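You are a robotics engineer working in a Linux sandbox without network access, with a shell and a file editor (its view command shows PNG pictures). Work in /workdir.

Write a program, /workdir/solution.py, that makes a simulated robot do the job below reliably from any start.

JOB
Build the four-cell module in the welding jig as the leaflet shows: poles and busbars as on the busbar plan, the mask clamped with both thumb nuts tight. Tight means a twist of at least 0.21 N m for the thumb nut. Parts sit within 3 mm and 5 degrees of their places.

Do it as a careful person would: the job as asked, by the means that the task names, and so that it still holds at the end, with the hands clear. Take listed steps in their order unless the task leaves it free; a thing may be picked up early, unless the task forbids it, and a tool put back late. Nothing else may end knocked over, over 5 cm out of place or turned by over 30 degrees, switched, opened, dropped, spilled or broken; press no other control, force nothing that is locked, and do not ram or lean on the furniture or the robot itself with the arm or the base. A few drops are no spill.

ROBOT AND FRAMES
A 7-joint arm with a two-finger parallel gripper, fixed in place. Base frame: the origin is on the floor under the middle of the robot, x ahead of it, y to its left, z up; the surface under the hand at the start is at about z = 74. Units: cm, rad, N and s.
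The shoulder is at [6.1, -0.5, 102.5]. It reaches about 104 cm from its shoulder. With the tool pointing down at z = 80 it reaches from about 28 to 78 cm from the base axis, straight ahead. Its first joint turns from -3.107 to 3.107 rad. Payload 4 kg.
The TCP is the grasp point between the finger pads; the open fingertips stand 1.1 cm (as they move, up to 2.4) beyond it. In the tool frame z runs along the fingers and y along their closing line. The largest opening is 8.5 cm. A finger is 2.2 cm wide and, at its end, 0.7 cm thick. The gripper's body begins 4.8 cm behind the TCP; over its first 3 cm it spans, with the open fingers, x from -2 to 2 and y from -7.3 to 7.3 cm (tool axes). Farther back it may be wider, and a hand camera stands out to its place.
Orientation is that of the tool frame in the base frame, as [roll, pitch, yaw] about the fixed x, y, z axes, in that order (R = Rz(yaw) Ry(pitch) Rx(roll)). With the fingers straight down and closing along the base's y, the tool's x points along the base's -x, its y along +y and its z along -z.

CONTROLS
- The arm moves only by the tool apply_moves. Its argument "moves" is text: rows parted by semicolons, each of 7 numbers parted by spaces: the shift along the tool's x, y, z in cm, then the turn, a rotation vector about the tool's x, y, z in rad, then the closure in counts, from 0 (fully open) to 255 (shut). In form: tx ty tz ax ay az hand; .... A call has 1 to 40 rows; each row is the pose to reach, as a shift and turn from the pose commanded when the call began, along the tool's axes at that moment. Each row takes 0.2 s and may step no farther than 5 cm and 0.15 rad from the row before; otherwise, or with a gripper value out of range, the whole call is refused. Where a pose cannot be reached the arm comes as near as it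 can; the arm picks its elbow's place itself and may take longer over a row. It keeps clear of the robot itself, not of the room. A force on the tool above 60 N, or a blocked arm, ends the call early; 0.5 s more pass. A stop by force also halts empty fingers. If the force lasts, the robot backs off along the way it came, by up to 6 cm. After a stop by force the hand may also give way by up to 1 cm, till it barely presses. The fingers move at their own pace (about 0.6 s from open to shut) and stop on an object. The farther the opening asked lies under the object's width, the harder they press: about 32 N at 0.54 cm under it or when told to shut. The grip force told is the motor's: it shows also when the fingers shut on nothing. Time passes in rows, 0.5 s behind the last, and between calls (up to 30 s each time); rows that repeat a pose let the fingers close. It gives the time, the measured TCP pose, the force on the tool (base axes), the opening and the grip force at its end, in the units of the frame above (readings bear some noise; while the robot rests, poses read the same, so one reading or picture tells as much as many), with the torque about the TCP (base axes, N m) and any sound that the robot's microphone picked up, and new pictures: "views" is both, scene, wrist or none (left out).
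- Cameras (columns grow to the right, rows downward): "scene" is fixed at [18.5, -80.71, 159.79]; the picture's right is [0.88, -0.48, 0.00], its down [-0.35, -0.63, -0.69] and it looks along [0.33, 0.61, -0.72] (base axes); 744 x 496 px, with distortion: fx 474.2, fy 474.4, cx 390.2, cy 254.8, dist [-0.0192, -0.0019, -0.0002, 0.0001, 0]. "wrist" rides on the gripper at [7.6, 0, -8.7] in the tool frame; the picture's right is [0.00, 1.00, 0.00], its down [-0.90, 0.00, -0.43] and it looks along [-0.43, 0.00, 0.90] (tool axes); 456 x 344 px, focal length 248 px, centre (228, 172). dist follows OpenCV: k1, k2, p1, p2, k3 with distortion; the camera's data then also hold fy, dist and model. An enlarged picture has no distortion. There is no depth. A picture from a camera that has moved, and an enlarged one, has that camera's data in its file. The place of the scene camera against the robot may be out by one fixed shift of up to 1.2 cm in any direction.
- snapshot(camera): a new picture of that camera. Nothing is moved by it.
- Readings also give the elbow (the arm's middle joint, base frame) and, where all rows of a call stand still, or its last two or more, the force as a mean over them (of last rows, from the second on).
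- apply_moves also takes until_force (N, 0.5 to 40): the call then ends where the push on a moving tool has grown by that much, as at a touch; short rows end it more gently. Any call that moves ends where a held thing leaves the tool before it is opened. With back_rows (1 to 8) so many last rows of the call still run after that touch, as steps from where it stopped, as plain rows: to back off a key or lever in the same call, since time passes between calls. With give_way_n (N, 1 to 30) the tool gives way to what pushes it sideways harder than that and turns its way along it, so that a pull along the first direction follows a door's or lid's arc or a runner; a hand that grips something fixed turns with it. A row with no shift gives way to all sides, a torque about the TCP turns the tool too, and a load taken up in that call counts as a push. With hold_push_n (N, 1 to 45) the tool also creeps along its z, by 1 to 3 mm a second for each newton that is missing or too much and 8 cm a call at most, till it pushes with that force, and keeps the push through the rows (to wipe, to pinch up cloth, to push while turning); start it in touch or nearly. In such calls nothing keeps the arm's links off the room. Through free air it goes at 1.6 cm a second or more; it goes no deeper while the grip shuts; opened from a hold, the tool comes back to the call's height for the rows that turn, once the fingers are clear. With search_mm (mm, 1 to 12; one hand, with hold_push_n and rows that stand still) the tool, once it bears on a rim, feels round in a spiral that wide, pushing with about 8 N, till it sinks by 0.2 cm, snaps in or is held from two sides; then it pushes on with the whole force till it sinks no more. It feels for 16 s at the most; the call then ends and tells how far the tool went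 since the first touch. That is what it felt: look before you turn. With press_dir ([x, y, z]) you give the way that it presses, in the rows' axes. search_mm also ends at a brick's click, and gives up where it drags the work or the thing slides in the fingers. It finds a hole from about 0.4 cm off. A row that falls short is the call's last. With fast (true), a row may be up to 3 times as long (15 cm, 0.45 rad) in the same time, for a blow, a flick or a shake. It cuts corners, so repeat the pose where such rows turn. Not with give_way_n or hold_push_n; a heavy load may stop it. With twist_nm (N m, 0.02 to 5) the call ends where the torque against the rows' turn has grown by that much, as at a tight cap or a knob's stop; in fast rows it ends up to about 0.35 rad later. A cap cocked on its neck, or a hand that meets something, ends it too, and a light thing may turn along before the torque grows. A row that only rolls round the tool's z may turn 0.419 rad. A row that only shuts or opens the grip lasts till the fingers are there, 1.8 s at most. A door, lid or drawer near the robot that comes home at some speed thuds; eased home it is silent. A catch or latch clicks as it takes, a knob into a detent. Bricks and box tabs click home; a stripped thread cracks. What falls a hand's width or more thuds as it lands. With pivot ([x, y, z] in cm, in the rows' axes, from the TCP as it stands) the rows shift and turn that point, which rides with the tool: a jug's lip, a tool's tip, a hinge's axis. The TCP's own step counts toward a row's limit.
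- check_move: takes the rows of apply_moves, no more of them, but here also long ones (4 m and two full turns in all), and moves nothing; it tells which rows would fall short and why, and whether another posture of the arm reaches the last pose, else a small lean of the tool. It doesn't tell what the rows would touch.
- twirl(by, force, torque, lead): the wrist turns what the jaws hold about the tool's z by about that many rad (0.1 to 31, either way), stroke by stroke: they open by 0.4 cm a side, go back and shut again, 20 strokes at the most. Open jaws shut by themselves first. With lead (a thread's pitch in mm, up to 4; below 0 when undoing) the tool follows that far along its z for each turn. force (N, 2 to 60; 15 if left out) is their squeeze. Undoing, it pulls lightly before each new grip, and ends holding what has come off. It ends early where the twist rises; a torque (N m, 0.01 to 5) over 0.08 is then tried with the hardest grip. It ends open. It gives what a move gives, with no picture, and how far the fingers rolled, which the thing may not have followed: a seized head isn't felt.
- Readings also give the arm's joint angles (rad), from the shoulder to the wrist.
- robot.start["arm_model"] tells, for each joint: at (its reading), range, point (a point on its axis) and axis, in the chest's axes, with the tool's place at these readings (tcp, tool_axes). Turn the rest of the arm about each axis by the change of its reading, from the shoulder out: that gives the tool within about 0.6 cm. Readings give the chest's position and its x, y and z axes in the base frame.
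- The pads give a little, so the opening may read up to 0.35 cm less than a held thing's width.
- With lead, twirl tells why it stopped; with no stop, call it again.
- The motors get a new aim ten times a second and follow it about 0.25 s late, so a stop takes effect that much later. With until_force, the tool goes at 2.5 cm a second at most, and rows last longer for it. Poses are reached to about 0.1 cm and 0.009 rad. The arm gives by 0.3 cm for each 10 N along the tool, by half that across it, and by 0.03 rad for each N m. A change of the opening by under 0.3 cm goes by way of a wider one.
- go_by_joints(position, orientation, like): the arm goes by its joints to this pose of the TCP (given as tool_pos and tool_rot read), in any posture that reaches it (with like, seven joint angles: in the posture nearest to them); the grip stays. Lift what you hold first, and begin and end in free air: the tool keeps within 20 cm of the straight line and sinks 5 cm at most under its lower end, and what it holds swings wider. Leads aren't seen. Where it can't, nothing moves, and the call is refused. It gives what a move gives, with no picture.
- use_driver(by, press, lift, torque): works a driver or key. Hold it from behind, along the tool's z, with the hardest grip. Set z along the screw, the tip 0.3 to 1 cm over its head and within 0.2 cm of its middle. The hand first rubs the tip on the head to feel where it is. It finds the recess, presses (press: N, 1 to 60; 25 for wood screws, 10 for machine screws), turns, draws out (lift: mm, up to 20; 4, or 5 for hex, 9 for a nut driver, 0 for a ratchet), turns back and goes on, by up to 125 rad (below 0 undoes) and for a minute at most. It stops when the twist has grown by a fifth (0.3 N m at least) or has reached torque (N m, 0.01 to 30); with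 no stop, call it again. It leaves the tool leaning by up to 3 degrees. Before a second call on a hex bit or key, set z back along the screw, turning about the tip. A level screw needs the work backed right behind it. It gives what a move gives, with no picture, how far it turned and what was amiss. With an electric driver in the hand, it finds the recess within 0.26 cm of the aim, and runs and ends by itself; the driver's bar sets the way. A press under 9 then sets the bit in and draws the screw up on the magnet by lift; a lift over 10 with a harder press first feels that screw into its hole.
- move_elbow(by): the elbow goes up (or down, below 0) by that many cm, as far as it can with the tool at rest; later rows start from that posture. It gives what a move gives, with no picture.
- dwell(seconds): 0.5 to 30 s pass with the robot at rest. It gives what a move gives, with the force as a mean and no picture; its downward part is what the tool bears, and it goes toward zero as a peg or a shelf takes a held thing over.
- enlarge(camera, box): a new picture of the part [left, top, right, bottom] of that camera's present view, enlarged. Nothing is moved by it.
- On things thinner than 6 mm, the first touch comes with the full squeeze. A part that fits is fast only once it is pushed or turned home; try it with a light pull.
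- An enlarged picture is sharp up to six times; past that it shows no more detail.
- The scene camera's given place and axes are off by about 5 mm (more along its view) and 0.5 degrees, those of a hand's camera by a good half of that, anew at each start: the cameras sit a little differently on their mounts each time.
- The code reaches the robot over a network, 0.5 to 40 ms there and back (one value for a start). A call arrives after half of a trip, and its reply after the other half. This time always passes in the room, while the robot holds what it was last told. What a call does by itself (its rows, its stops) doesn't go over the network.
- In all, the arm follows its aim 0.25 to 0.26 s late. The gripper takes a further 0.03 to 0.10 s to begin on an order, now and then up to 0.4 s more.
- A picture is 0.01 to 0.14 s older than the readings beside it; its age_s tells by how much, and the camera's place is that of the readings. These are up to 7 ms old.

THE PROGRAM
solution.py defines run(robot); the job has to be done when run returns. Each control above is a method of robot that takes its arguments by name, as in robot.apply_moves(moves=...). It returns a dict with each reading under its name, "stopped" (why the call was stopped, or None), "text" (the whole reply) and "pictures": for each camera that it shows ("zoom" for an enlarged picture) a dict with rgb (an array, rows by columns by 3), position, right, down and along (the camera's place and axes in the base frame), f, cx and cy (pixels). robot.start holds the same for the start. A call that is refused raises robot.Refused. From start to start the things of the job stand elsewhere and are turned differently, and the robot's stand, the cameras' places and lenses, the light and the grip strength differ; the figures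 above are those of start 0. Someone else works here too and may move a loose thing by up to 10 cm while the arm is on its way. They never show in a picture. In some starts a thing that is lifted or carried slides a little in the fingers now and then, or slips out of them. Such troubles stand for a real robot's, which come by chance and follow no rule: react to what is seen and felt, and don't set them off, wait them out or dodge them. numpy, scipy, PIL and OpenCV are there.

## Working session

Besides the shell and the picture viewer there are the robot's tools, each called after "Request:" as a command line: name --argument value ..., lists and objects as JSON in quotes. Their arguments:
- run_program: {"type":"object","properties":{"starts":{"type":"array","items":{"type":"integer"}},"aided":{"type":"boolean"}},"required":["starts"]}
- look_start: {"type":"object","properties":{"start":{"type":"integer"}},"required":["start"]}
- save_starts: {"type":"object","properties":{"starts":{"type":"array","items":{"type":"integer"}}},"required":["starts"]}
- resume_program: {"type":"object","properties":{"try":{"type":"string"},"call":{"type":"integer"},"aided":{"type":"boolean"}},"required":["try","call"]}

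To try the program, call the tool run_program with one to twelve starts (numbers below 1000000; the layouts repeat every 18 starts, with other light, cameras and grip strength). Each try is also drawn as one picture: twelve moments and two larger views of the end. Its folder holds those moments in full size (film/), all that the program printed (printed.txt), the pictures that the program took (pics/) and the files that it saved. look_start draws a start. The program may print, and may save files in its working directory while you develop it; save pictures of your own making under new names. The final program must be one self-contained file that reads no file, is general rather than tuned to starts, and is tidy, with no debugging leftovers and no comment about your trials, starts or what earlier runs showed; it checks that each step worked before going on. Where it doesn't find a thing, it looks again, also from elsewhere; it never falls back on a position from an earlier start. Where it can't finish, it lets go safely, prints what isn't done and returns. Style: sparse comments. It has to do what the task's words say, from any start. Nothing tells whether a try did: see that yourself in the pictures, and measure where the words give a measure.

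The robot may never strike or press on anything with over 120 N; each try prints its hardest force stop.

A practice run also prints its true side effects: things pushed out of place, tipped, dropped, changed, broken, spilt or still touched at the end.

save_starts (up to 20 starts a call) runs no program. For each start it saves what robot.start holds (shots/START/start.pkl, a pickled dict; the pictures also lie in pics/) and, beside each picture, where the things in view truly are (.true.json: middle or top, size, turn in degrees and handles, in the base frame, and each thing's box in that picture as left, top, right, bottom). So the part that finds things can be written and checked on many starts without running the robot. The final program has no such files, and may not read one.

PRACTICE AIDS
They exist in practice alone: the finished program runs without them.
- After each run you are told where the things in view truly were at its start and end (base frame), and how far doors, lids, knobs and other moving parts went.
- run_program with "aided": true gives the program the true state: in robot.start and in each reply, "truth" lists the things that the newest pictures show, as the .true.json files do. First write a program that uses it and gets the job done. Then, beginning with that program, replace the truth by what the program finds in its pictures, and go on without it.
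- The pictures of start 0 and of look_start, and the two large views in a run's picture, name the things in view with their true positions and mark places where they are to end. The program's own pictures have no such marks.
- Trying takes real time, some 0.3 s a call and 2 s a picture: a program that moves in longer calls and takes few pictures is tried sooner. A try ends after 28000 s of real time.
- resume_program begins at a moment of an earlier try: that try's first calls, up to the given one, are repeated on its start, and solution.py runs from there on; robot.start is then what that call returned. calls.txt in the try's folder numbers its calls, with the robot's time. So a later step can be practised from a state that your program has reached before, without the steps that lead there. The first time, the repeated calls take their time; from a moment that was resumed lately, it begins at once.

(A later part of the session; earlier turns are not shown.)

```bash
cd /workdir/dev; cat e_find.py f_bench.py
```

```text
# ---------------------------------------------------------------- finding things

TABLE_COLOUR = np.array([81.5, 118, 100])
GOOD_FIT = 0.42
HALF_TURN = pose(rotation=rot(PI * EZ))
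UPRIGHT, ON_FACE, ON_EDGE, LEANING = (rot(v) for v in (0 * EZ, PI / 2 * EY, PI / 2 * EX, -PI / 3 * EY))
ROLLED = [UPRIGHT, rot(0.85 * EX), ON_EDGE, rot(PI * EX)]
ASKEW = [rot(angle * axis) for axis in (EX, EY) for angle in (0.3, 0.6, 0.95, 1.28)]
END_OVER_END = pose(STACK_TOP * EZ, rot(PI * EX))
TWINS = {JIG: [HALF_TURN], PLATE: [END_OVER_END], CELL: [HALF_TURN, END_OVER_END, END_OVER_END @ HALF_TURN]}

# How to look for a shape: the colour at its middle, the ways it may rest, the heights above the table that it
# may rest at, and the steps of the search in place and in yaw.
Look = collections.namedtuple("Look", "colour rests levels step yaw_step")
LOOKS = {
    JIG: Look(None, [UPRIGHT], (0,), 2, 0.15),
    RACK: Look(METAL, [UPRIGHT], (0,), 2, 0.1),
    TRAY: Look(METAL, [UPRIGHT], (0,), 2, 0.1),
    LEAFLET: Look(None, [LEANING], (-3.6,), 1.6, 0.08),
    PLAN: Look(None, [LEANING], (-3.6,), 1.6, 0.1),
    CELL: Look(BLUE, [UPRIGHT, ON_FACE, ON_EDGE], (0, 1), 1, 0.26),
    PLATE: Look(BLACK, [UPRIGHT, ON_FACE, ON_EDGE], (0, 1), 1, 0.26),
    SEPARATOR: Look(CREAM, [UPRIGHT, ON_FACE], (0, 0.8), 1, 0.2),
    COVER: Look(ORANGE, [UPRIGHT], (0.4, 1.8), 1, 0.1),
    MASK: Look(METAL, [UPRIGHT], (0.6,), 1, 0.07),
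    NUT: Look(BRASS, ROLLED, (0, 0.8), 0.7, 0.5),
    LINK: Look(EDGY, ROLLED, (0, 0.8, 1.8), 0.5, 0.26),
    RED_BAR: Look(COPPER, ROLLED, (0, 0.8, 1.8), 0.5, 0.26),
    BLACK_BAR: Look(COPPER, ROLLED, (0, 0.8, 1.8), 0.5, 0.26),
}


def balance(views):
    """Takes the green of the table as the reference for all colours."""
    pixels = np.vstack([view.rgb[::4, ::4].reshape(-1, 3) for view in views]).astype(float)
    red, green, blue = pixels.T
    table = (green > 1.2 * red) & (green > 1.05 * blue) & (green > 40)
    if table.sum() < 500:
        raise Trouble("the table is not in sight")
    View.gain = TABLE_COLOUR / np.median(pixels[table], axis=0)


def ramp(value, zero, one):
    return np.clip((value - zero) / (one - zero), 0, 1)


def colour_maps(view):
    """For each colour how well each pixel matches it; the layer OPEN tells where the hand is not in the way."""
    if "colours" not in view.cache:
        rgb = (cv2.GaussianBlur(view.rgb, (0, 0), 0.5) * View.gain).astype(np.float32)
        light = rgb.max(2)
        warm, cool = (np.log((rgb[..., k] + 8) / (rgb[..., 1] + 8)) for k in (0, 2))
        grey = ramp(np.abs(warm), 0.16, 0.08)
        glare = ramp(view.rgb[..., 0].astype(np.float32), 205, 235)
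        maps = [None] * (OPEN + 1)
        maps[GREEN] = ramp(warm, -0.15, -0.25) * ramp(cool, 0.06, -0.02)
        maps[BLUE] = ramp(cool, 0.08, 0.2) * ramp(warm, -0.15, -0.3)
        maps[RED] = ramp(warm, 0.22, 0.4) * ramp(cool / np.maximum(warm, 0.1), -0.6, -0.35)
        maps[BLACK] = ramp(light, 100, 55) * ramp(warm, -0.27, -0.16) * ramp(warm, 0.45, 0.25) * ramp(cool, 0.2, 0.1)
        maps[CREAM] = grey * ramp(cool, -0.025, -0.055) * ramp(cool, -0.26, -0.18) * ramp(light, 40, 65)
        maps[ORANGE] = ramp(warm, 0.25, 0.4) * ramp(cool, -0.15, -0.3)
        maps[METAL] = grey * ramp(np.abs(cool), 0.12, 0.06) * ramp(light, 45, 80)
        maps[BRASS] = ramp(cool, -0.2, -0.36) * ramp(warm, -0.25, -0.1) * ramp(warm / np.minimum(cool, -0.1), -0.75, -0.5)
        maps[BRASS] = np.maximum(maps[BRASS], 0.5 * glare * ramp(warm, 0.2, 0.1))
        maps[COPPER] = np.maximum(ramp(warm, 0.08, 0.2) * ramp(cool, -0.03, -0.12), 0.8 * glare * ramp(cool, 0.08, 0.02))
        maps[WHITE] = grey * ramp(np.abs(cool + 0.03), 0.16, 0.1) * ramp(light, 90, 130)
        maps[HOLE] = ramp(light / cv2.dilate(light, np.ones((7, 7), np.uint8)), 0.85, 0.6)
        maps[DARK] = ramp(light, 150, 90) * ramp(np.abs(warm), 0.3, 0.2)
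        maps[SHINY] = np.maximum(maps[METAL], 0.7 * maps[GREEN])
        steps = cv2.morphologyEx(view.smooth(), cv2.MORPH_GRADIENT, np.ones((7, 7), np.uint8))
        maps[EDGY] = ramp(steps.max(2), 10, 30)
        grid = np.stack(np.meshgrid(*(np.arange(2, n, 4.0) for n in view.size)), -1)
        far = view.eye + 30 * view.rays(grid.reshape(-1, 2))
        free = ~blocked(far, view.eye, hand_shape(view.opening), view.tool, 0.1).reshape(grid.shape[:2])
        maps[OPEN] = cv2.resize(free.astype(np.float32), tuple(view.size), interpolation=cv2.INTER_NEAREST)
        view.cache["colours"] = np.round(255 * np.stack(maps)).astype(np.uint8).reshape(len(maps), -1)
    return view.cache["colours"]


def edge_maps(view, blur):
    """The picture's edges as doubled-angle vectors, spread by so many pixels."""
    if "edges" not in view.cache:
        dx, dy = (cv2.Sobel(view.smooth(), cv2.CV_32F, k, 1 - k, scale=1 / 8) for k in (1, 0))
        doubled = np.sum(dx * dx - dy * dy, 2) + 2j * np.sum(dx * dy, 2)
        strength = np.sqrt(np.abs(doubled)).astype(np.float32)
        angle = np.angle(doubled) / 2
        grid = np.stack(np.meshgrid(*(np.arange(n) for n in view.size)), -1)
        step = np.stack([np.cos(angle), np.sin(angle)], -1)
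        crest = (strength >= sample(strength, grid + step)) & (strength > sample(strength, grid - step))
        view.cache["edges"] = (crest * ramp(strength, 1.5, 6) * np.exp(2j * angle)).astype(np.complex64)
    if blur not in view.cache:
        pair = view.cache["edges"].view(np.float32).reshape(view.size[1], view.size[0], 2)
        view.cache[blur] = (cv2.GaussianBlur(pair, (0, 0), blur) * (2.5 * blur)).view(np.complex64).ravel()
    return view.cache[blur]


def look_up(view, local):
    """Flat pixel indices of points in the camera's frame, and how far each can be seen."""
    scale = np.float32(view.f) / np.maximum(local[..., 2], 1)
    u, v = (np.floor(local[..., k] * scale + np.float32(view.centre[k] + 0.5)).astype(np.int32) for k in (0, 1))
    inside = (u >= 0) & (u < view.size[0]) & (v >= 0) & (v < view.size[1]) & (local[..., 2] > 3)
    index = (v * view.size[0] + u) * inside
    return index, inside & (colour_maps(view)[OPEN][index] > 0)


def votes(points, views, colour, screens=()):
    """The share of views in which each point shows that colour."""
    total, count = 0, 0.5
    for view in views:
        index, seen = look_up(view, apply(inv(view.pose), points))
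        for body in screens:
            seen[seen] = ~blocked(points[seen], view.eye, body.shape, body.T, 0.0)
        total, count = total + seen * (colour_maps(view)[colour][index] / 255), count + seen
    return total / count


def thinned(rows, count):
    return rows[np.random.default_rng(0).permutation(len(rows))[:count]].astype(np.float32)


def rate(shape, poses, views, spread, count=60):
    """How well the shape, at each of many poses, explains the colours and the edges in the views."""
    spots = thinned(shape.spots, count)
    rows = thinned(shape.rows[(shape.rows[:, 13] >= 0.5) & (shape.rows[:, 14] == 0)], count)
    corners = rows[:, :3] - 0.3 * rows[:, 12:13] * (rows[:, 6:9] + rows[:, 9:12])
    colours = spots[:, 6].astype(int)
    sums = np.zeros((4, len(poses)))
    for view in views:
        local = (inv(view.pose) @ poses).astype(np.float32)
        middle = local[:, :3, :3] @ shape.middle + local[:, :3, 3]
        near = np.all(np.abs(middle[:, :2]) < middle[:, 2:] * view.size / 2 / view.f + shape.radius * 0.6, axis=1)
        if not near.any():
            continue
        R, t = local[near, :3, :3].transpose(0, 2, 1), local[near, None, :3, 3]
        eye = -np.einsum("nij,nj->ni", R, t[:, 0])
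        distance = np.linalg.norm(middle[near], axis=1)[:, None].astype(np.float32)

        def facing(points, normals):
            return (eye @ normals.T - np.sum(points * normals, 1)) / distance

        index, seen = look_up(view, spots[:, :3] @ R + t)
        weight = seen * ramp(facing(spots[:, :3], spots[:, 3:6]), 0.05, 0.4)
        sums[0, near] += np.sum(weight * colour_maps(view)[colours, index], 1) / 255
        sums[1, near] += weight.sum(1)

        points, tangents = corners @ R + t, rows[:, 3:6] @ R
        index, seen = look_up(view, points)
        a, b = facing(corners, rows[:, 6:9]), facing(corners, rows[:, 9:12])
        crease = (np.minimum(a, b) > 0) & (np.sum(rows[:, 6:9] * rows[:, 9:12], 1) < 0.9)
        weight = seen * (np.maximum(a, b) > 0.1) * np.where(crease, np.float32(0.3), np.float32(1))
        along = tangents[..., :2] * points[..., 2:] - points[..., :2] * tangents[..., 2:]
        along = along[..., 0] - 1j * along[..., 1]
        blur = float(np.clip(np.round(spread * view.f / np.median(distance)), 1, 9))
        match = -(edge_maps(view, blur)[index] * along ** 2).real / (np.abs(along) ** 2 + 1e-6)
        sums[2, near] += np.sum(weight * np.clip(match, 0, 1), 1)
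        sums[3, near] += weight.sum(1)
    return sums[0] / (sums[1] + 0.1 * len(spots)), sums[2] / (sums[3] + 0.1 * len(rows))


def merit(shape, poses, views, spread, count=60):
    colour, edges = rate(shape, poses, views, spread, count)
    return colour * (0.15 + edges)


def placed(shape, middles, rotations):
    poses = np.tile(np.eye(4), (len(middles), 1, 1))
    poses[:, :3, :3] = rotations
    poses[:, :3, 3] = middles - poses[:, :3, :3] @ shape.middle
    return poses


def climb(shape, T, views, sizes, rounds=5):
    """Improves a pose by trying random changes of shrinking size."""
    random = np.random.default_rng(1)
    for shrink in 0.68 ** np.arange(rounds):
        change = random.normal(size=(90, 6)) * sizes * shrink
        change[0] = 0
        poses = placed(shape, apply(T, shape.middle) + change[:, :3],
                       Rotation.from_rotvec(change[:, 3:]).as_matrix() @ T[:3, :3])
        scores = merit(shape, poses, views, 0.6 * sizes[0] * shrink ** 0.5, 110)
        best = np.argsort(-scores)[:6]
        T = placed(shape, apply(T, shape.middle) + change[best, :3].mean(0, keepdims=True),
                   rot(change[best, 3:].mean(0)) @ T[:3, :3])[0]
    return T, scores[best].mean()


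def colour_share(body, views, scene):
    """How much of what should be seen of the body shows its colours."""
    spots = body.shape.spots
    total, count = 0.0, 0.5 + 0.02 * len(spots)
    for view in views:
        T = body.seen_from(view)
        points, normals = apply(T, spots[:, :3]), spots[:, 3:6] @ T[:3, :3].T
        weight = ramp(np.sum(unit(view.eye - points) * normals, 1), 0.05, 0.4)
        weight *= in_sight(points, view, [other for other in scene if other is not body])
        index = look_up(view, apply(inv(view.pose), points))[0]
        total += weight @ colour_maps(view)[spots[:, 6].astype(int), index] / 255
        count += weight.sum()
    return total / count


def settle(body, views, scene, reaches=(0.5, 0.25, 0.12), slack=FREE):
    """Fits the body's edges, level if that does as well; its score then also reflects its colours."""
    shape = body.shape
    fit([body], views, scene, reaches, slack)
    twins = [body] + [Body(shape, body.T @ twin) for twin in TWINS.get(shape, ()) if (body.T @ twin)[2, 2] > -0.9]
    if len(twins) > 1:
        best = max(twins, key=lambda twin: colour_share(twin, views, [other for other in scene if other is not body]))
        if best is not body:
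            body.T = best.T
            fit([body], views, scene, reaches[1:], slack)
    if shape is NUT:
        for centre in (0.84, 1.14):
            twin = Body(NUT, body.T @ pose(2 * centre * EZ, rot(PI * EX)))
            fit([twin], views, [other for other in scene if other is not body], reaches, FREE)
            if twin.score > body.score + 0.04:
                body.T, body.score = twin.T, twin.score
                break
    k = np.argmax(np.abs(body.T[2, :3]))
    tilt = aligning(body.T[:3, k] * np.sign(body.T[2, k]), EZ)
    if np.linalg.norm(tilt) < min(0.9 / shape.radius, 0.4) and (shape, k) != (SEPARATOR, 2):
        level = Body(shape, turned(body.T, tilt, body.middle))
        tops = [other.T[2, 3] + rise for other in scene if other.shape in (TABLE, JIG, RACK, TRAY)
                for rise in ((0, 1) if other.shape is TRAY else (0,))]
        drop = min([top - lowest(shape, level.T) for top in tops] + [1], key=abs)
        borne = abs(drop) < 0.45 and shape in STOCK
        level.T[2, 3] += drop * (abs(drop) < 0.45)
        fit([level], views, [other for other in scene if other is not body], reaches[1:], RESTING if borne else LEVEL)
        if level.score > body.score - (0.07 if borne else 0.04):
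            body.T, body.score = level.T, level.score
    share = colour_share(body, views, scene)
    if shape in (RED_BAR, BLACK_BAR):
        rival = Body(BLACK_BAR if shape is RED_BAR else RED_BAR, body.T)
        fits = share > colour_share(rival, views, [other for other in scene if other is not body])
        share = max(share, 0.35) * fits
    body.score *= share ** 0.5


def slid_poses(shape, T, view, square):
    """The likeliest poses, in the tool frame, of a part that may have slid or swung between the pads."""
    pads = (tip_reach(view.opening) - 1) * EZ
    rolls = (0,) if square else np.arange(-3, 4) * 0.08
    swung = [turned(turned(T, roll * EX, pads), pitch * EY, pads) for pitch in np.arange(-12, 13) * 0.06 for roll in rolls]
    shifts = np.array(list(itertools.product(np.arange(-5, 6) * 0.3, [0], np.arange(-3, 12) * 0.3)))
    poses = np.repeat(swung, len(shifts), 0)
    poses[:, :3, 3] += np.tile(shifts, (len(swung), 1))
    poses = poses[np.argsort(-merit(shape, view.tool @ poses, [view], 0.2, 120))[:200]]
    best = []
    for P in poses:
        if len(best) < 4 and all(np.dot(gap(P, other), (1, 4)) > 0.7 for other in best):
            best.append(P)
    return best


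def levelled(T, height=None):
    """The nearest upright pose."""
    position = T[:3, 3] if height is None else [T[0, 3], T[1, 3], height]
    return pose(position, rot(aligning(T[:3, 2], EZ)) @ T[:3, :3])


def skyline(places, ground, bodies):
    """How high above the table the bodies stand at each place."""
    heights = np.zeros(len(places))
    for body in bodies:
        blocks, up = body.shape.blocks, body.T[2, :3] + 1e-9
        start = apply(inv(body.T), np.column_stack([places, np.full(len(places), ground)]))[:, None] - blocks[:, :3]
        a, b = (-blocks[:, 3:6] - start) / up, (blocks[:, 3:6] - start) / up
        enter, leave = np.minimum(a, b).max(2), np.maximum(a, b).min(2)
        heights = np.maximum(heights, np.max(leave * (enter < leave), axis=1))
    return heights


def seed_poses(shape, views, places, ground, obstacles, tumbled):
    """Likely poses of the shape, the likeliest first. One that has tumbled may lean, or lie on top of things."""
    look = LOOKS[shape]
    parts = [body for body in obstacles if body.shape in STOCK]
    ways = list(itertools.product(look.rests, look.levels))
    if tumbled:
        tops = skyline(places, ground, obstacles)
        ways = list(itertools.product(ASKEW + [rot(2.7 * EY)] * (shape in BUSBARS), (0.4,)))
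        ways += itertools.product(look.rests + ASKEW[::2], [np.where(tops > 1.1, tops, -10)])
    seeds = []
    for rest, level in ways:
        span = 0.7 if rest is LEANING else PI / 2 if rest is UPRIGHT else PI
        yaws = Rotation.from_rotvec(np.arange(-span, span - 0.01, look.yaw_step)[:, None] * EZ).as_matrix()
        height = ground + level + np.abs(rest[2]) @ (shape.high - shape.low) / 2
        middles = np.column_stack([places, np.broadcast_to(height, len(places))])
        middles = middles[middles[:, 2] > ground - 3]
        dots = placed(DOT, middles, UPRIGHT)
        middles = middles[(clearance(DOT, dots, obstacles, 0) > -0.5) & (clearance(DOT, dots, parts, 1) > 0.2)]
        if look.colour is not None:
            around = [0.9 * heading(k * PI / 4) - 0.3 * EZ for k in range(8)] if look.colour == COPPER else [0]
            vote = np.max([votes(middles + step, views, look.colour, parts) for step in around], axis=0)
            keep = np.argsort(-vote)[:4000 if look.colour in (METAL, EDGY) else 700]
            middles = middles[keep[vote[keep] > (0.1 if look.colour == BLUE else 0.3)]]
        seeds.append(placed(shape, np.repeat(middles, len(yaws), 0), np.tile(yaws @ rest, (len(middles), 1, 1))))
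    seeds = np.concatenate(seeds)
    for count, keep in ((20, 10000), (70, 2500)):
        scores = np.concatenate([merit(shape, part, views, 0.6 * look.step, count)
                                 for part in np.array_split(seeds, len(seeds) // 5000 + 1)])
        seeds = seeds[np.argsort(-scores)[:keep]]
    return seeds[clearance(shape, seeds, obstacles, 0) > -0.5 - 0.5 * look.step]


def overlaps(body, others):
    thickness = np.min(body.shape.high - body.shape.low)
    return any(clearance(body.shape, body.T, [other])[0] < -min(0.5, thickness / 3 if other.shape is body.shape else 1)
               for other in others)


def seek(shape, count, views, places, ground, scene, good=GOOD_FIT, tumbled=False, doubts=()):
    """Up to so many bodies of this shape, with their middles near some of the places (x, y).

    Where a part was looked for in vain before (`doubts`), it takes a clearer fit.
    """
    step, yaw_step = LOOKS[shape].step, LOOKS[shape].yaw_step
    obstacles = [body for body in scene if body.shape is not TABLE]
    seeds = seed_poses(shape, views, places, ground, obstacles, tumbled)
    tilt = 0.02 if step > 1 else 0.1 if tumbled else 0.07
    sizes = np.r_[0.6 * step, 0.6 * step, 0.3, tilt, tilt, 0.5 * yaw_step]
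    found, tried = [], []
    while len(found) < count:
        climbed = []
        while len(seeds) and len(climbed) < 10:
            climbed.append(climb(shape, seeds[0], views, sizes))
            middles = seeds[:, :3, :3] @ shape.middle + seeds[:, :3, 3]
            alike = np.abs(np.einsum("nij,ij->nj", seeds[:, :3, :3], seeds[0, :3, :3]))[:, 2 * (shape is NUT):].min(1) > 0.85
            seeds = seeds[(np.linalg.norm(middles - middles[0], axis=1) > 2.2 * step) | ~alike]
        for T, _ in sorted(climbed, key=lambda pair: -pair[1])[:5]:
            tried.append(Body(shape, T))
            settle(tried[-1], views, scene + found, (0.6 * step, 0.3 * step, 0.12))
            if any(doubt.shape is shape and np.linalg.norm(doubt.middle - tried[-1].middle) < 1.5 for doubt in doubts):
                tried[-1].score -= 0.12
        tried = [body for body in tried if body.score > good and not overlaps(body, obstacles + found)]
        if not tried:
            return found and found + seek(shape, count - len(found), views, places, ground, scene + found, good,
                                          tumbled, doubts)
        found.append(max(tried, key=lambda body: body.score))
        tried.remove(found[-1])
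        seeds = seeds[clearance(shape, seeds, found[-1:], 0) > -0.1]
    return found


# ---------------------------------------------------------------- what stands on the table

TABLE_HEIGHT = 74.0
BESIDE_JIG = {TRAY: (-3.5, -30.5, -0.4), RACK: (-2.5, 30, -0.4)}


class Bench:
    """The fixtures and the parts, where they were last seen."""

    def __init__(self):
        self.table = Body(TABLE, pose([50, 0, TABLE_HEIGHT]))
        self.jig = self.tray = self.rack = self.border = None
        self.fixtures, self.loose, self.mounted, self.doubts = [self.table], [], [], []

    @property
    def ground(self):
        return self.table.T[2, 3]

    def scene(self, but=None):
        return [body for body in self.fixtures + self.loose + self.mounted if body is not but]

    def inset(self, places):
        """How far within the table's border each place lies."""
        sides = unit(np.roll(self.border, -1, 0) - self.border)
        within = places[:, None] - self.border
        return np.min(sides[:, 0] * within[..., 1] - sides[:, 1] * within[..., 0], axis=1)

    def places(self, step, centre=None, radius=None, beyond=1.5):
        """A grid of places on the table, or on the part of it round a centre."""
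        low, high = self.border.min(0) - beyond, self.border.max(0) + beyond
        grid = np.stack(np.meshgrid(*(np.arange(a, b, step) for a, b in zip(low, high))), -1).reshape(-1, 2)
        if centre is None:
            centre, radius = np.zeros(2), 93 + beyond
        grid = grid[np.linalg.norm(grid - centre[:2], axis=1) < radius]
        return grid[self.inset(grid) > -beyond]

    def find_fixtures(self, views):
        balance(views)
        grid = np.array(list(itertools.product(range(10, 96), range(-90, 91), [self.ground])))
        green = (votes(grid, views, GREEN) > 0.55).reshape(86, 181).astype(np.uint8)
        green = cv2.morphologyEx(green, cv2.MORPH_OPEN, np.ones((3, 3), np.uint8)).ravel() > 0
        self.border = cv2.convexHull(grid[green, :2].astype(np.float32))[:, 0].astype(float)
        found = seek(JIG, 1, views, self.places(2), self.ground, [], 0.2)
        if not found:
            raise Trouble("the jig is not in sight")
        self.jig = Body(JIG, levelled(found[0].T, self.ground + 1.2))
        fit([self.jig], views, (), (1, 0.5, 0.25), LEVEL, calibrate=True)
        self.tray, self.rack = (Body(shape, self.jig.T @ pose(place)) for shape, place in BESIDE_JIG.items())
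        self.fixtures = [self.table, self.jig, self.tray, self.rack]
        for body in (self.tray, self.rack):
            fit([body], views, self.fixtures, (1.5, 0.7, 0.3), LEVEL)
            if body.score < 0.4:
                for found in seek(body.shape, 1, views, self.places(2), self.ground, self.scene(body), 0.3):
                    body.T = levelled(found.T, self.ground + 0.8)
        fit(self.fixtures[1:], views, self.fixtures, (0.5, 0.25), LEVEL, calibrate=True)
        if self.jig.score < 0.4:
            raise Trouble("the jig is not clearly in sight")
        for shape, side in ((LEAFLET, 1), (PLAN, -1)):
            places = self.places(LOOKS[shape].step, beyond=20)
            behind, left = (places - self.jig.T[:2, 3] - [10, -10]).T
            self.fixtures += seek(shape, 1, views, places[(behind > 0) & (side * left > 0)], self.ground, self.fixtures, 0.3)
        # The table stands with its left end to a wall.
        self.fixtures.append(Body(WALL, pose([0, self.border[:, 1].max() + 2.5, self.ground])))

    def exposure(self, body, views):
        """The largest share of the body that one of the views shows."""
        points = apply(body.T, body.shape.spots[:, :3])
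        return max(in_sight(points, view, self.scene(body)).mean() for view in views)

    def confirm(self, body, views):
        """Refits the body to fresh views; tells whether it is still there."""
        near = climb(body.shape, body.T, views, np.array([0.6, 0.6, 0.05, 0.02, 0.02, 0.15]))[0]
        tries = [Body(body.shape, T) for T in (body.T.copy(), near)]
        for fresh in tries:
            settle(fresh, views, self.scene(body), slack=np.array([0.5, 0.5, 0.15, 0.06, 0.06, 0.1]))
        fresh = tries[int(tries[1].score > tries[0].score + 0.05)]
        if body.shape is NUT:
            fresh.T[:3, :3] = rot(aligning(body.T[:3, 2], fresh.T[:3, 2])) @ body.T[:3, :3]
        if fresh.score >= GOOD_FIT:
            body.T, body.score = fresh.T, fresh.score
        return fresh.score >= GOOD_FIT

    def review(self, views, bodies):
        """Forgets those of the bodies that the views should show and do not."""
        for body in list(bodies):
            if self.exposure(body, views) > 0.6 and not self.confirm(body, views):
                self.forget(body)

    def forget(self, body):
        self.loose.remove(body)
        self.doubts.append(body)

    def missing(self, shape):
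        return STOCK[shape] - sum(body.shape is shape for body in self.loose + self.mounted)

    def lacking(self, shapes):
        return [shape for shape in shapes if self.missing(shape) > 0]

    def find_parts(self, shapes, views, centre=None, radius=None, tumbled=False, beyond=1.5):
        """Looks for those parts of these shapes that are not accounted for."""
        for shape in self.lacking(shapes):
            places = self.places(LOOKS[shape].step, centre, radius, beyond)
            self.loose += seek(shape, self.missing(shape), views, places, self.ground, self.scene(),
                               GOOD_FIT + 0.05 * tumbled, tumbled, self.doubts)
```

```bash
cd /workdir/dev; cat g_move.py h_plan.py
```

```text
# ---------------------------------------------------------------- moving about and looking

CRUISE = 19.0


class Mover:
    """Takes the hand across the table, clear of what stands there, and keeps the bench up to date."""

    def __init__(self, robot):
        self.robot, self.arm, self.bench = robot, Arm(robot), Bench()
        self.held = None

    def room(self, poses, opening, held=None, but=None):
        """The gap that the hand and what it holds leave at each of the poses."""
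        scene = self.bench.scene(but)
        gaps = clearance(hand_shape(opening, True), poses, scene)
        return gaps if held is None else np.minimum(gaps, clearance(held.shape, poses @ held.T, scene))

    def way_up(self, T, opening, held=None, but=None):
        """A path from T to the height at which the hand crosses the table, or None."""
        low = lowest(hand_shape(opening, True), T)
        if held is not None:
            low = min(low, lowest(held.shape, T @ held.T))
        rise = self.bench.ground + CRUISE - low
        if rise <= 0:
            return [T]
        inward = -self.arm.outward(T[:3, 3])
        ways = [[rise * EZ]] + [[min(first, rise) * EZ, rise * EZ + back * inward]
                                for back in (4, 8, 13, 18) for first in (12, 7, 3, 0.5)]
        ways.insert(5, [rise * T[:3, 2] / min(T[2, 2], -0.5)])
        ways += [[rise * EZ + back * inward] for back in (6, 12, -6)]
        best, best_gap = None, -0.15
        for way in ways:
            path = [T] + [shifted(T, shift) for shift in way]
            if all(self.arm.reaches(P) for P in path[1:]):
                poses = dense(path)
                gaps = self.room(poses, opening, held, but)
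                wanted = np.minimum(gaps[0] + 0.08 * np.arange(len(poses)), 1.2)
                if np.all(gaps >= wanted - 0.05):
                    return path
                if gaps.min() - min(gaps[0], 0.3) > best_gap:
                    best, best_gap = path, gaps.min() - min(gaps[0], 0.3)
        return best

    def check_hold(self):
        held = self.held
        if held is not None and (self.arm.width < 0.6 * held.reading - 0.05 or "left" in (self.arm.reply["stopped"] or "")):
            self.held = None
            raise Trouble("the %s slipped out of the fingers" % held.shape.name, apply(self.arm.aim @ held.T, held.shape.middle))

    def go(self, path, speed=3.5, **options):
        """Follows a path; anything but the touch that was asked for is trouble."""
        done = self.arm.follow(path, speed, **options)
        self.check_hold()
        if not done and not options:
            reason = self.arm.reply["stopped"]
            if reason:
                self.arm.follow([T for T in self.arm.trail[::-1] if gap(T, self.arm.aim)[0] < 8], 1.0)
            raise Trouble("the arm was stopped: %s" % (reason or "out of reach"))
        return done

    def untwist(self):
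        """Lifts the hand well clear, as far as the joints allow, and restores the arm's usual posture."""
        arm, ground = self.arm, self.bench.ground
        up = self.way_up(arm.aim, arm.width, self.held) or [arm.aim]
        arm.follow(up + [shifted(up[-1], 6 * EZ)] * arm.reaches(shifted(up[-1], 6 * EZ)))
        out = unit(arm.outward(arm.aim[:3, 3]) * [1, 0.5, 0] + 0.5 * EX)
        arm.untwist(arm.shoulder * [1, 1, 0] + 42 * out + (ground + 42) * EZ)
        self.check_hold()

    def travel(self, T):
        arm, opening = self.arm, self.arm.width
        if arm.twisted():
            self.untwist()
        up, down = (self.way_up(P, opening, self.held) for P in (arm.aim, T))
        if down is None:
            raise Trouble("there is no free way to the place")
        up = up or [arm.aim, backed(arm.aim, 10)]
        spin = arm.present_spin()
        spin += wrap(arm.spin(up[-1]) - spin)
        routes = []
        for bow in ((0, 0), (0, 4), (-6, 2), (-6, 8), (6, 4), (-14, 6), (-14, 14)):
            path = arm.arc(up[-1], down[-1], spin, arm.spin(down[-1]), bow)
            merit_ = min(self.room(np.array(path), opening, self.held).min(), 1.8)
            routes.append((merit_ - 2 * (not all(arm.reaches(P) for P in path[:-1])), path))
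            if routes[-1][0] >= 1.8:
                break
        merit_, path = max(routes, key=lambda route: round(route[0], 1))
        if merit_ < -1.7:
            raise Trouble("there is no free way across the table")
        self.go(up[1:] + path + down[-2::-1])

    def picture(self, target=None, radius=None):
        """The wrist camera's whole view, or the part of it round a point."""
        if target is None:
            return View(self.robot.snapshot(camera="wrist")["pictures"]["wrist"], self.arm.width)
        whole = self.robot.start["pictures"]["wrist"]
        size = np.array(whole["rgb"].shape[1::-1])
        local = apply(inv(self.arm.measured() @ CAMERA_MOUNT @ View.fix), target)
        half = np.clip(radius / local[2] * whole["f"] / size[1], 1 / 12, 0.5) * size
        centre = np.clip(local[:2] / local[2] * whole["f"] + size / 2, half, size - half)
        box = np.round(np.r_[centre - half, centre + half]).astype(int).tolist()
        return View(self.robot.enlarge(camera="wrist", box=box)["pictures"]["zoom"], self.arm.width)

    def viewpoint(self, target, distance, spin, slant=(0, 0)):
        """A tool pose from which the camera looks at the target; slant leans the tool outward and to the left."""
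        out = self.arm.outward(target)
        for farther, more in itertools.product((0, 5, 10), (0, 0.2, -0.2, 0.4, 0.6)):
            z = unit(-EZ + (slant[0] + more) * out + slant[1] * np.cross(EZ, out))
            T = self.arm.with_spin(target - 18 * z, z, spin)
            T = shifted(T, target - apply(T @ CAMERA_MOUNT, (distance + farther) * unit([0, -0.12, 1])))
            if self.arm.allows(T, 0.5) and self.room(T[None], MAX_OPENING)[0] > 2.5 and self.way_up(T, MAX_OPENING):
                return T
        return None

    def look_round(self, target, distance, stations, shots):
        """Pictures from several sides; a station is (spin, slant) and a shot is (point, radius)."""
        if abs(stations[0][0] - self.arm.present_spin()) > abs(stations[-1][0] - self.arm.present_spin()):
            stations = stations[::-1]
        views = []
        for spin, slant in stations:
            T = self.viewpoint(target, distance, spin, slant)
            if T is not None:
                self.travel(T)
                self.arm.rest()
                views += [self.picture(*shot) for shot in shots]
        return views

    def survey(self, radius=46, turn=0.0):
        """Pictures of the whole table, in two sweeps that look opposite ways."""
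        arm = self.arm
        sweeps = [[(angle, PI / 2 + turn) for angle in (1.0, 0.6, 0.15, -0.3, -0.75)],
                  [(angle, -PI / 2 + turn) for angle in (-1.15, -0.7, -0.25, 0.2, 0.65)]]
        views = []
        for angle, spin in sum(sweeps[::-1] if arm.present_spin() < 0 else sweeps, []):
            centre = np.r_[arm.shoulder[:2], self.bench.ground + 39]
            poses = np.array([arm.with_spin(centre + radius * heading(share * angle), -EZ, spin) for share in (1, 0.85, 0.7)])
            self.travel(poses[np.argmax(np.minimum(self.room(poses, MAX_OPENING), 1))])
            views.append(self.picture())
        return views

    def calibrate(self, overview):
        """Fixes the jig's place and the camera's seat on the hand from close views of the jig."""
        bench = self.bench
        middle = apply(bench.jig.T, [-0.5, 0, 4])
        stations = [(-2.2, (0.3, 0)), (-1.3, (0, 0.4)), (-0.4, (-0.15, -0.3)), (0.4, (0.45, 0)), (1.3, (0, -0.4)),
                    (2.2, (0, 0.25))]
        views = self.look_round(middle, 29, stations, [(middle, 12)])
        fit([bench.jig, bench.tray, bench.rack], views + overview, bench.scene(), (0.4, 0.2, 0.12, 0.1),
            LEVEL + [0, 0, 0.3, 0, 0, 0], calibrate=True)
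        bench.table.T[2, 3] = bench.jig.T[2, 3] - 1.2
        bench.tray.T[2, 3] = bench.rack.T[2, 3] = bench.ground + 0.8

    def look_again(self, place, distance=30, reach=28):
        """Looks at a part of the table from all round, forgets what has gone and finds what is missing."""
        bench = self.bench
        self.arm.set_opening(MAX_OPENING)
        middle = np.r_[place[:2], bench.ground + 4]
        stations = [(-2.2, (0.3, 0)), (-0.8, (0, 0.25)), (0.8, (0, -0.25)), (2.2, (0.1, 0))]
        views = self.look_round(middle, distance, stations, [()])
        if views:
            bench.review(views, [body for body in bench.loose if np.linalg.norm((body.middle - middle)[:2]) < 16])
            for tumbled, radius in itertools.product((False, True), sorted({14, reach})):
                bench.find_parts(STOCK, views, middle, radius, tumbled, 4)

    def search_table(self, shapes, closely=False):
        """Looks for missing parts all over the table: from high up and then, if need be, patch by patch."""
        bench = self.bench
        self.arm.set_opening(MAX_OPENING)
        views = self.survey(52, 0.5)
        bench.review(views, [body for body in bench.loose if body.shape not in BUSBARS])
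        for tumbled in (False, True):
            bench.find_parts(STOCK, views, tumbled=tumbled, beyond=4)
        patches = list(bench.places(20, beyond=-4)) * closely
        while patches and bench.lacking(shapes):
            patches.sort(key=lambda patch: -np.linalg.norm(patch - self.arm.aim[:2, 3]))
            self.look_again(patches.pop(), 26, 16)

    def take_stock(self):
        bench = self.bench
        self.arm.set_opening(MAX_OPENING)
        views = self.survey()
        bench.find_fixtures(views)
        bench.loose.clear()
        bench.find_parts([CELL, PLATE], views)
        self.calibrate(views)
        bench.find_parts([COVER, MASK, NUT], views)
        for holder, place, shapes in ((bench.rack, [6, -5, 5], [SEPARATOR]), (bench.tray, [-6.5, 0, 0.7], BUSBARS)):
            middle = apply(holder.T, place)
            close = self.look_round(middle, 27, [(-1.4, (0, 0)), (0.1, (0.25, 0)), (1.5, (0, 0))], [(middle, 13)])
            bench.find_parts(shapes, close, middle, 13)
        bench.find_parts([CELL, PLATE, COVER, MASK], views, tumbled=True)
        for holder, shapes in ((bench.rack, (SEPARATOR, CELL, PLATE)), (bench.tray, BUSBARS + (NUT, COVER))):
            if bench.lacking(shapes):
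                self.look_again(holder.middle)
        if bench.lacking(STOCK):
            self.search_table(STOCK)


# ---------------------------------------------------------------- choosing a grip

Grip = collections.namedtuple("Grip", "T width")
Pick = collections.namedtuple("Pick", "grip opening run merit")

# The grip in which a part is fitted: the fingertips' height on it, the closing direction and the width.
FITTING = {CELL: (7.6, EY, 5.4), PLATE: (7.6, EY, 6.2), SEPARATOR: (7.6, EX, 0.3), COVER: (-0.15, EY, 5.4),
           MASK: (0.8, EY, 5.4), NUT: (0.3, EY, 2.72), LINK: (0.12, EY, 1.8), RED_BAR: (0.12, EY, 1.8),
           BLACK_BAR: (0.12, EY, 1.8)}
MAX_LEAN = 1.1


def make_grip(tip, approach, closing, width):
    return Grip(pose(tip - tip_reach(width) * approach, axes(approach, closing)), width)


@functools.cache
def fitting_grips(shape):
    height, closing, width = FITTING[shape]
    turns = np.arange(0, 2 * PI - 0.01, PI / 12 if shape is NUT else PI)
    shifts = (0, 1.5, -1.5, 3, -3) if shape in (COVER, MASK) else (0,)
    slants = (0, 0.2, -0.2, 0.4, -0.4) if shape in (PLATE, COVER, MASK) else (0,)
    heights = (height, 0) if shape is COVER else (height,)
    grips = [make_grip(np.array([x, 0, z + 1.1 * abs(slant)]) + 1.5 * slant * EX * (shape is PLATE),
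                       np.sin(slant) * EX - np.cos(slant) * EZ, rot(turn * EZ) @ closing, width)
             for turn, x, z, slant in itertools.product(turns, shifts, heights, slants)]
    if shape is SEPARATOR:
        # One that has fallen over is taken by its long edges, with the hand aslant.
        for face, side, slant, beyond in itertools.product((EX, -EX), (EY, -EY), (0.75, 0.95), (0.2, 0.8)):
            tip = 8.8 * EZ + (beyond - 1.1 * np.sin(slant)) * face
            grips.append(make_grip(tip, np.cos(slant) * face - np.sin(slant) * EZ, side, 6.2))
    return grips


@functools.cache
def turning_grips(shape):
    """Grips from all sides, for a part that has to be set down anew before it can be fitted."""
    size = shape.high - shape.low
    if shape is NUT:
        holds = [(heading(angle), size[0], 1.14 * EZ) for angle in np.arange(0, PI, PI / 12)]
        holds.append((EZ, size[2], 0.84 * EZ))
    elif shape in BUSBARS:
        holds = [(EX, size[0], 0.1 * EZ), (EY, size[1], 0.45 * EZ)]
    elif shape in (COVER, MASK):
        holds = [(EY, size[1], np.array([x, 0, shape.blocks[0, 2]])) for x in (0, 3, -3, 6, -6)]
    else:
        holds = [(axis, axis @ size, height * EZ) for axis in (EX, EY) for height in (8.6, 7.0, 5.5, 3.5)]
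    grips = []
    for (closing, width, centre), side, beyond in itertools.product(holds, (1, -1), (1.2, 0.7, 0.2, -0.1, -0.5)):
        for angle in np.arange(0, 2 * PI - 0.01, PI / 16):
            approach = rot(angle * closing) @ (EX if closing[2] else -EZ)
            if beyond > -0.2 or np.abs(approach).max() < 0.9 and shape.radius > 5:
                grips.append(make_grip(centre + beyond * approach, approach, side * closing, width))
    if shape in BUSBARS:
        for y, slant, side in itertools.product((0, 0.5, -0.5, 0.9, -0.9), np.arange(-5, 6) * PI / 16, (1, -1)):
            tip = np.array([0, y, 0.27 + 1.1 * abs(np.sin(slant))])
            grips.append(make_grip(tip, np.sin(slant) * EY - np.cos(slant) * EZ, side * EX, 0.89))
    return grips


@functools.cache
def skew_grips(shape):
    """Grips on two opposite edges of a part that lies flat and is too far off for the hand to stand square."""
    if shape not in (COVER, MASK, CELL, PLATE):
        return []
    centre, half = shape.blocks[0, :3], shape.blocks[0, 3:6]
    along, through = (EX, EZ) if shape in (COVER, MASK) else (EZ, EX)
    grips = []
    for skew, slant, shift, face in itertools.product((0.12, -0.12, 0.2, -0.2, 0.27, -0.27, 0.34, -0.34),
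                                                      np.arange(-3, 4) * 0.2, np.arange(-2, 3) * 0.25, (1, -1)):
        closing, inward = (rot(skew * along) @ axis for axis in (EY, face * through))
        edge = np.sign(closing) * half * (1 - along)
        upper = -edge * np.sign(face * through @ edge) @ inward
        for bite, side in itertools.product((0.9, 0.5), (1, -1)):
            width = 2 * edge @ closing - max(-2 * upper - bite, 0) * np.tan(abs(skew))
            tip = centre + shift * half * along + (upper + bite - 1.1 * abs(np.sin(slant))) * inward
            grips.append(make_grip(tip, np.cos(slant) * inward + np.sin(slant) * along, side * closing, width))
    return grips


class Planner(Mover):
    """Decides how a part is gripped and where it is carried to."""

    setbacks = 0

    def rated(self, body, grip):
        """The pick with this grip on the body where it is, or None."""
        T = body.T @ grip.T
        if lean(T) > MAX_LEAN or not self.arm.allows(T, 0.3) or self.room(T[None], grip.width, but=body)[0] < -0.08:
            return None
        if body.shape is not NUT and clearance(hand_shape(grip.width + 0.15, True), T, [body])[0] < 0:
            return None
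        depth = tip_reach(grip.width) - lowest(body.shape, inv(grip.T))
        run = min(depth, 4.5) + 1.2
        poses = np.array([backed(T, d) for d in np.arange(0.25, run + 0.5, 0.75)])
        options = []
        for spare in (2.2, 1.5, 1.0, 0.6):
            opening = min(grip.width + spare, MAX_OPENING)
            options.append((min(self.room(poses, opening, but=body).min(), (opening - grip.width) / 2), opening))
        play, opening = max(options, key=lambda option: round(option[0], 1))
        if play < 0.05 or not self.arm.reaches(poses[-1]):
            return None
        off_centre = np.linalg.norm(apply(inv(grip.T), body.shape.middle)[:2])
        skew = 0 if body.shape is NUT else np.arccos(min(np.abs(grip.T[:3, 1]).max(), 1))
        return Pick(grip, opening, run, 2 * min(play, 0.7) + 0.5 * min(depth, 2.5) - 0.12 * off_centre - 3 * skew
                    - 0.1 * abs(self.arm.spin(T)) - lean(T) ** 2)

    def picks(self, body, grips):
        """The picks that these grips allow; setbacks shuffle their merits, so that another one gets tried."""
        luck = np.random.default_rng(self.setbacks).normal(size=len(grips)) * 0.12 * self.setbacks
        picks = [(self.rated(body, grip), bonus) for grip, bonus in zip(grips, luck)]
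        return [pick._replace(merit=pick.merit + bonus) for pick, bonus in picks if pick is not None]

    def feasible(self, body, pick):
        T = body.T @ pick.grip.T
        return (self.way_up(backed(T, pick.run), pick.opening) is not None
                and self.way_up(T, pick.grip.width, Body(body.shape, inv(pick.grip.T)), body) is not None)

    def leads_on(self, body, P):
        """Whether the body, if it were left at P, could be gripped to be fitted or to be set upright."""
        if P[2, 2] > 0.9 or body.shape is SEPARATOR:
            grips = fitting_grips(body.shape)
        else:
            grips = [grip for grip in turning_grips(body.shape) if lean(grip.T) < 0.9 and lean(P @ grip.T) < 0.9]
        T, body.T = body.T, P
        picks = (self.rated(body, grip) for grip in grips)
        result = any(pick is not None and self.feasible(body, pick) for pick in picks)
        body.T = T
        return result

    def free_spots(self, body):
        """Bare places on the table within easy reach, the roomiest first."""
        bench = self.bench
        places = bench.places(3.0)
        places = places[bench.inset(places) > 8]
        reach = np.linalg.norm(places - self.arm.shoulder[:2], axis=1)
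        points = np.column_stack([places, np.full(len(places), bench.ground + 0.4)])
        others = [other for other in bench.scene(body) if other is not bench.table]
        free = clearance(DOT, placed(DOT, points, UPRIGHT), others, 10)
        score = free - 0.25 * np.maximum(np.abs(reach - 51) - 7, 0) - 0.08 * np.linalg.norm(points - body.middle, axis=1)
        score[(free < 4) | (reach > 68) | (reach < 28)] = -np.inf
        spots = []
        while len(spots) < 8 and np.isfinite(score.max()):
            spots.append(points[np.argmax(score)] - 0.4 * EZ)
            score[np.linalg.norm(points - spots[-1], axis=1) < 8] = -np.inf
        return spots

    def resting_place(self, body, grip, rest, spots):
        """A pose on the table in which the part can be left from this grip, or None."""
        shape, bench = body.shape, self.bench
        held = Body(shape, inv(grip.T))
        low = lowest(shape, pose(rotation=rest))
        if lowest(hand_shape(grip.width, True), pose(rotation=rest) @ grip.T) < low - 0.3 - 0.6 * (shape in BUSBARS):
            return None
        corners = np.array(list(itertools.product(*zip(shape.low, shape.high))))
        options = []
        for (rank, spot), yaw in itertools.product(enumerate(spots), np.arange(0, 2 * PI, PI / 8)):
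            P = placed(shape, spot[None], rot(yaw * EZ) @ rest)[0]
            P[2, 3] = spot[2] - low
            T = P @ grip.T
            if self.arm.allows(T, 2) and bench.inset(apply(P, corners)[:, :2]).min() > 3:
                out = self.arm.outward(spot)
                options.append((0.25 * rank + 0.2 * abs(self.arm.spin(T)) + out @ (P[:3, 2] - T[:3, 2]), P))
        others = [other for other in bench.scene(body) if other is not bench.table]
        hand = hand_shape(min(grip.width + 1.5, MAX_OPENING), True)
        for _, P in sorted(options, key=lambda option: option[0]):
            T = P @ grip.T
            poses = np.array([backed(T, d) for d in (0, 1.5, 3, 5)])
            if (clearance(shape, P, others)[0] > 2 and clearance(hand, poses, others).min() > 1.5
                    and self.way_up(shifted(T, 0.4 * EZ), grip.width, held, body) and self.leads_on(body, P)):
                return P
        return None

    def rests(self, shape):
        """The ways in which a part may be left on the table, the most useful first."""
        if shape is SEPARATOR:
            return [ON_FACE, ON_FACE.T]
        if shape in (CELL, PLATE):
            return [UPRIGHT, ON_FACE, ON_FACE.T, ON_EDGE, ON_EDGE.T]
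        return [UPRIGHT, ON_EDGE, ON_EDGE.T]

    def seat_merit(self, seat, grip, body):
        """How well a seat suits a grip: the camera sees most from the side of the jig's middle. None if not at all."""
        T = seat @ grip.T
        if not self.arm.allows(T) or lean(T) > MAX_LEAN or self.room(T[None], grip.width, but=body)[0] < -0.2:
            return None
        toward = (self.bench.jig.T[:3, 3] - T[:3, 3]) @ T[:3, 0]
        return np.clip(0.1 * toward, -0.6, 0.6) - 2 * max(abs(self.arm.spin(T)) - 2.0, 0) - 5 * lean(T)

    def plan(self, body, seats):
        """How to take the body: the pick, and the seat or else the resting place that it is carried to."""
        options = [(pick, seat, self.seat_merit(seat, pick.grip, body))
                   for pick in self.picks(body, fitting_grips(body.shape)) for seat in seats]
        options = [(pick.merit + merit_, pick, seat) for pick, seat, merit_ in options if merit_ is not None]
        for _, pick, seat in sorted(options, key=lambda option: -option[0])[:40]:
            if self.feasible(body, pick):
                return pick, seat, True
        spots = self.free_spots(body)
        for grips in (turning_grips, skew_grips):
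            picks = self.picks(body, grips(body.shape))
            for rest in self.rests(body.shape):
                leans = [lean(pose(rotation=rest) @ pick.grip.T) for pick in picks]
                ranked = sorted((angle ** 2 - pick.merit, i) for i, (angle, pick) in enumerate(zip(leans, picks))
                                if angle < MAX_LEAN)
                for pick in (picks[i] for _, i in ranked[:60]):
                    if self.feasible(body, pick):
                        place = self.resting_place(body, pick.grip, rest, spots)
                        if place is not None:
                            return pick, place, False
        raise Trouble("the %s cannot be gripped where it is" % body.shape.name, body.middle)
```

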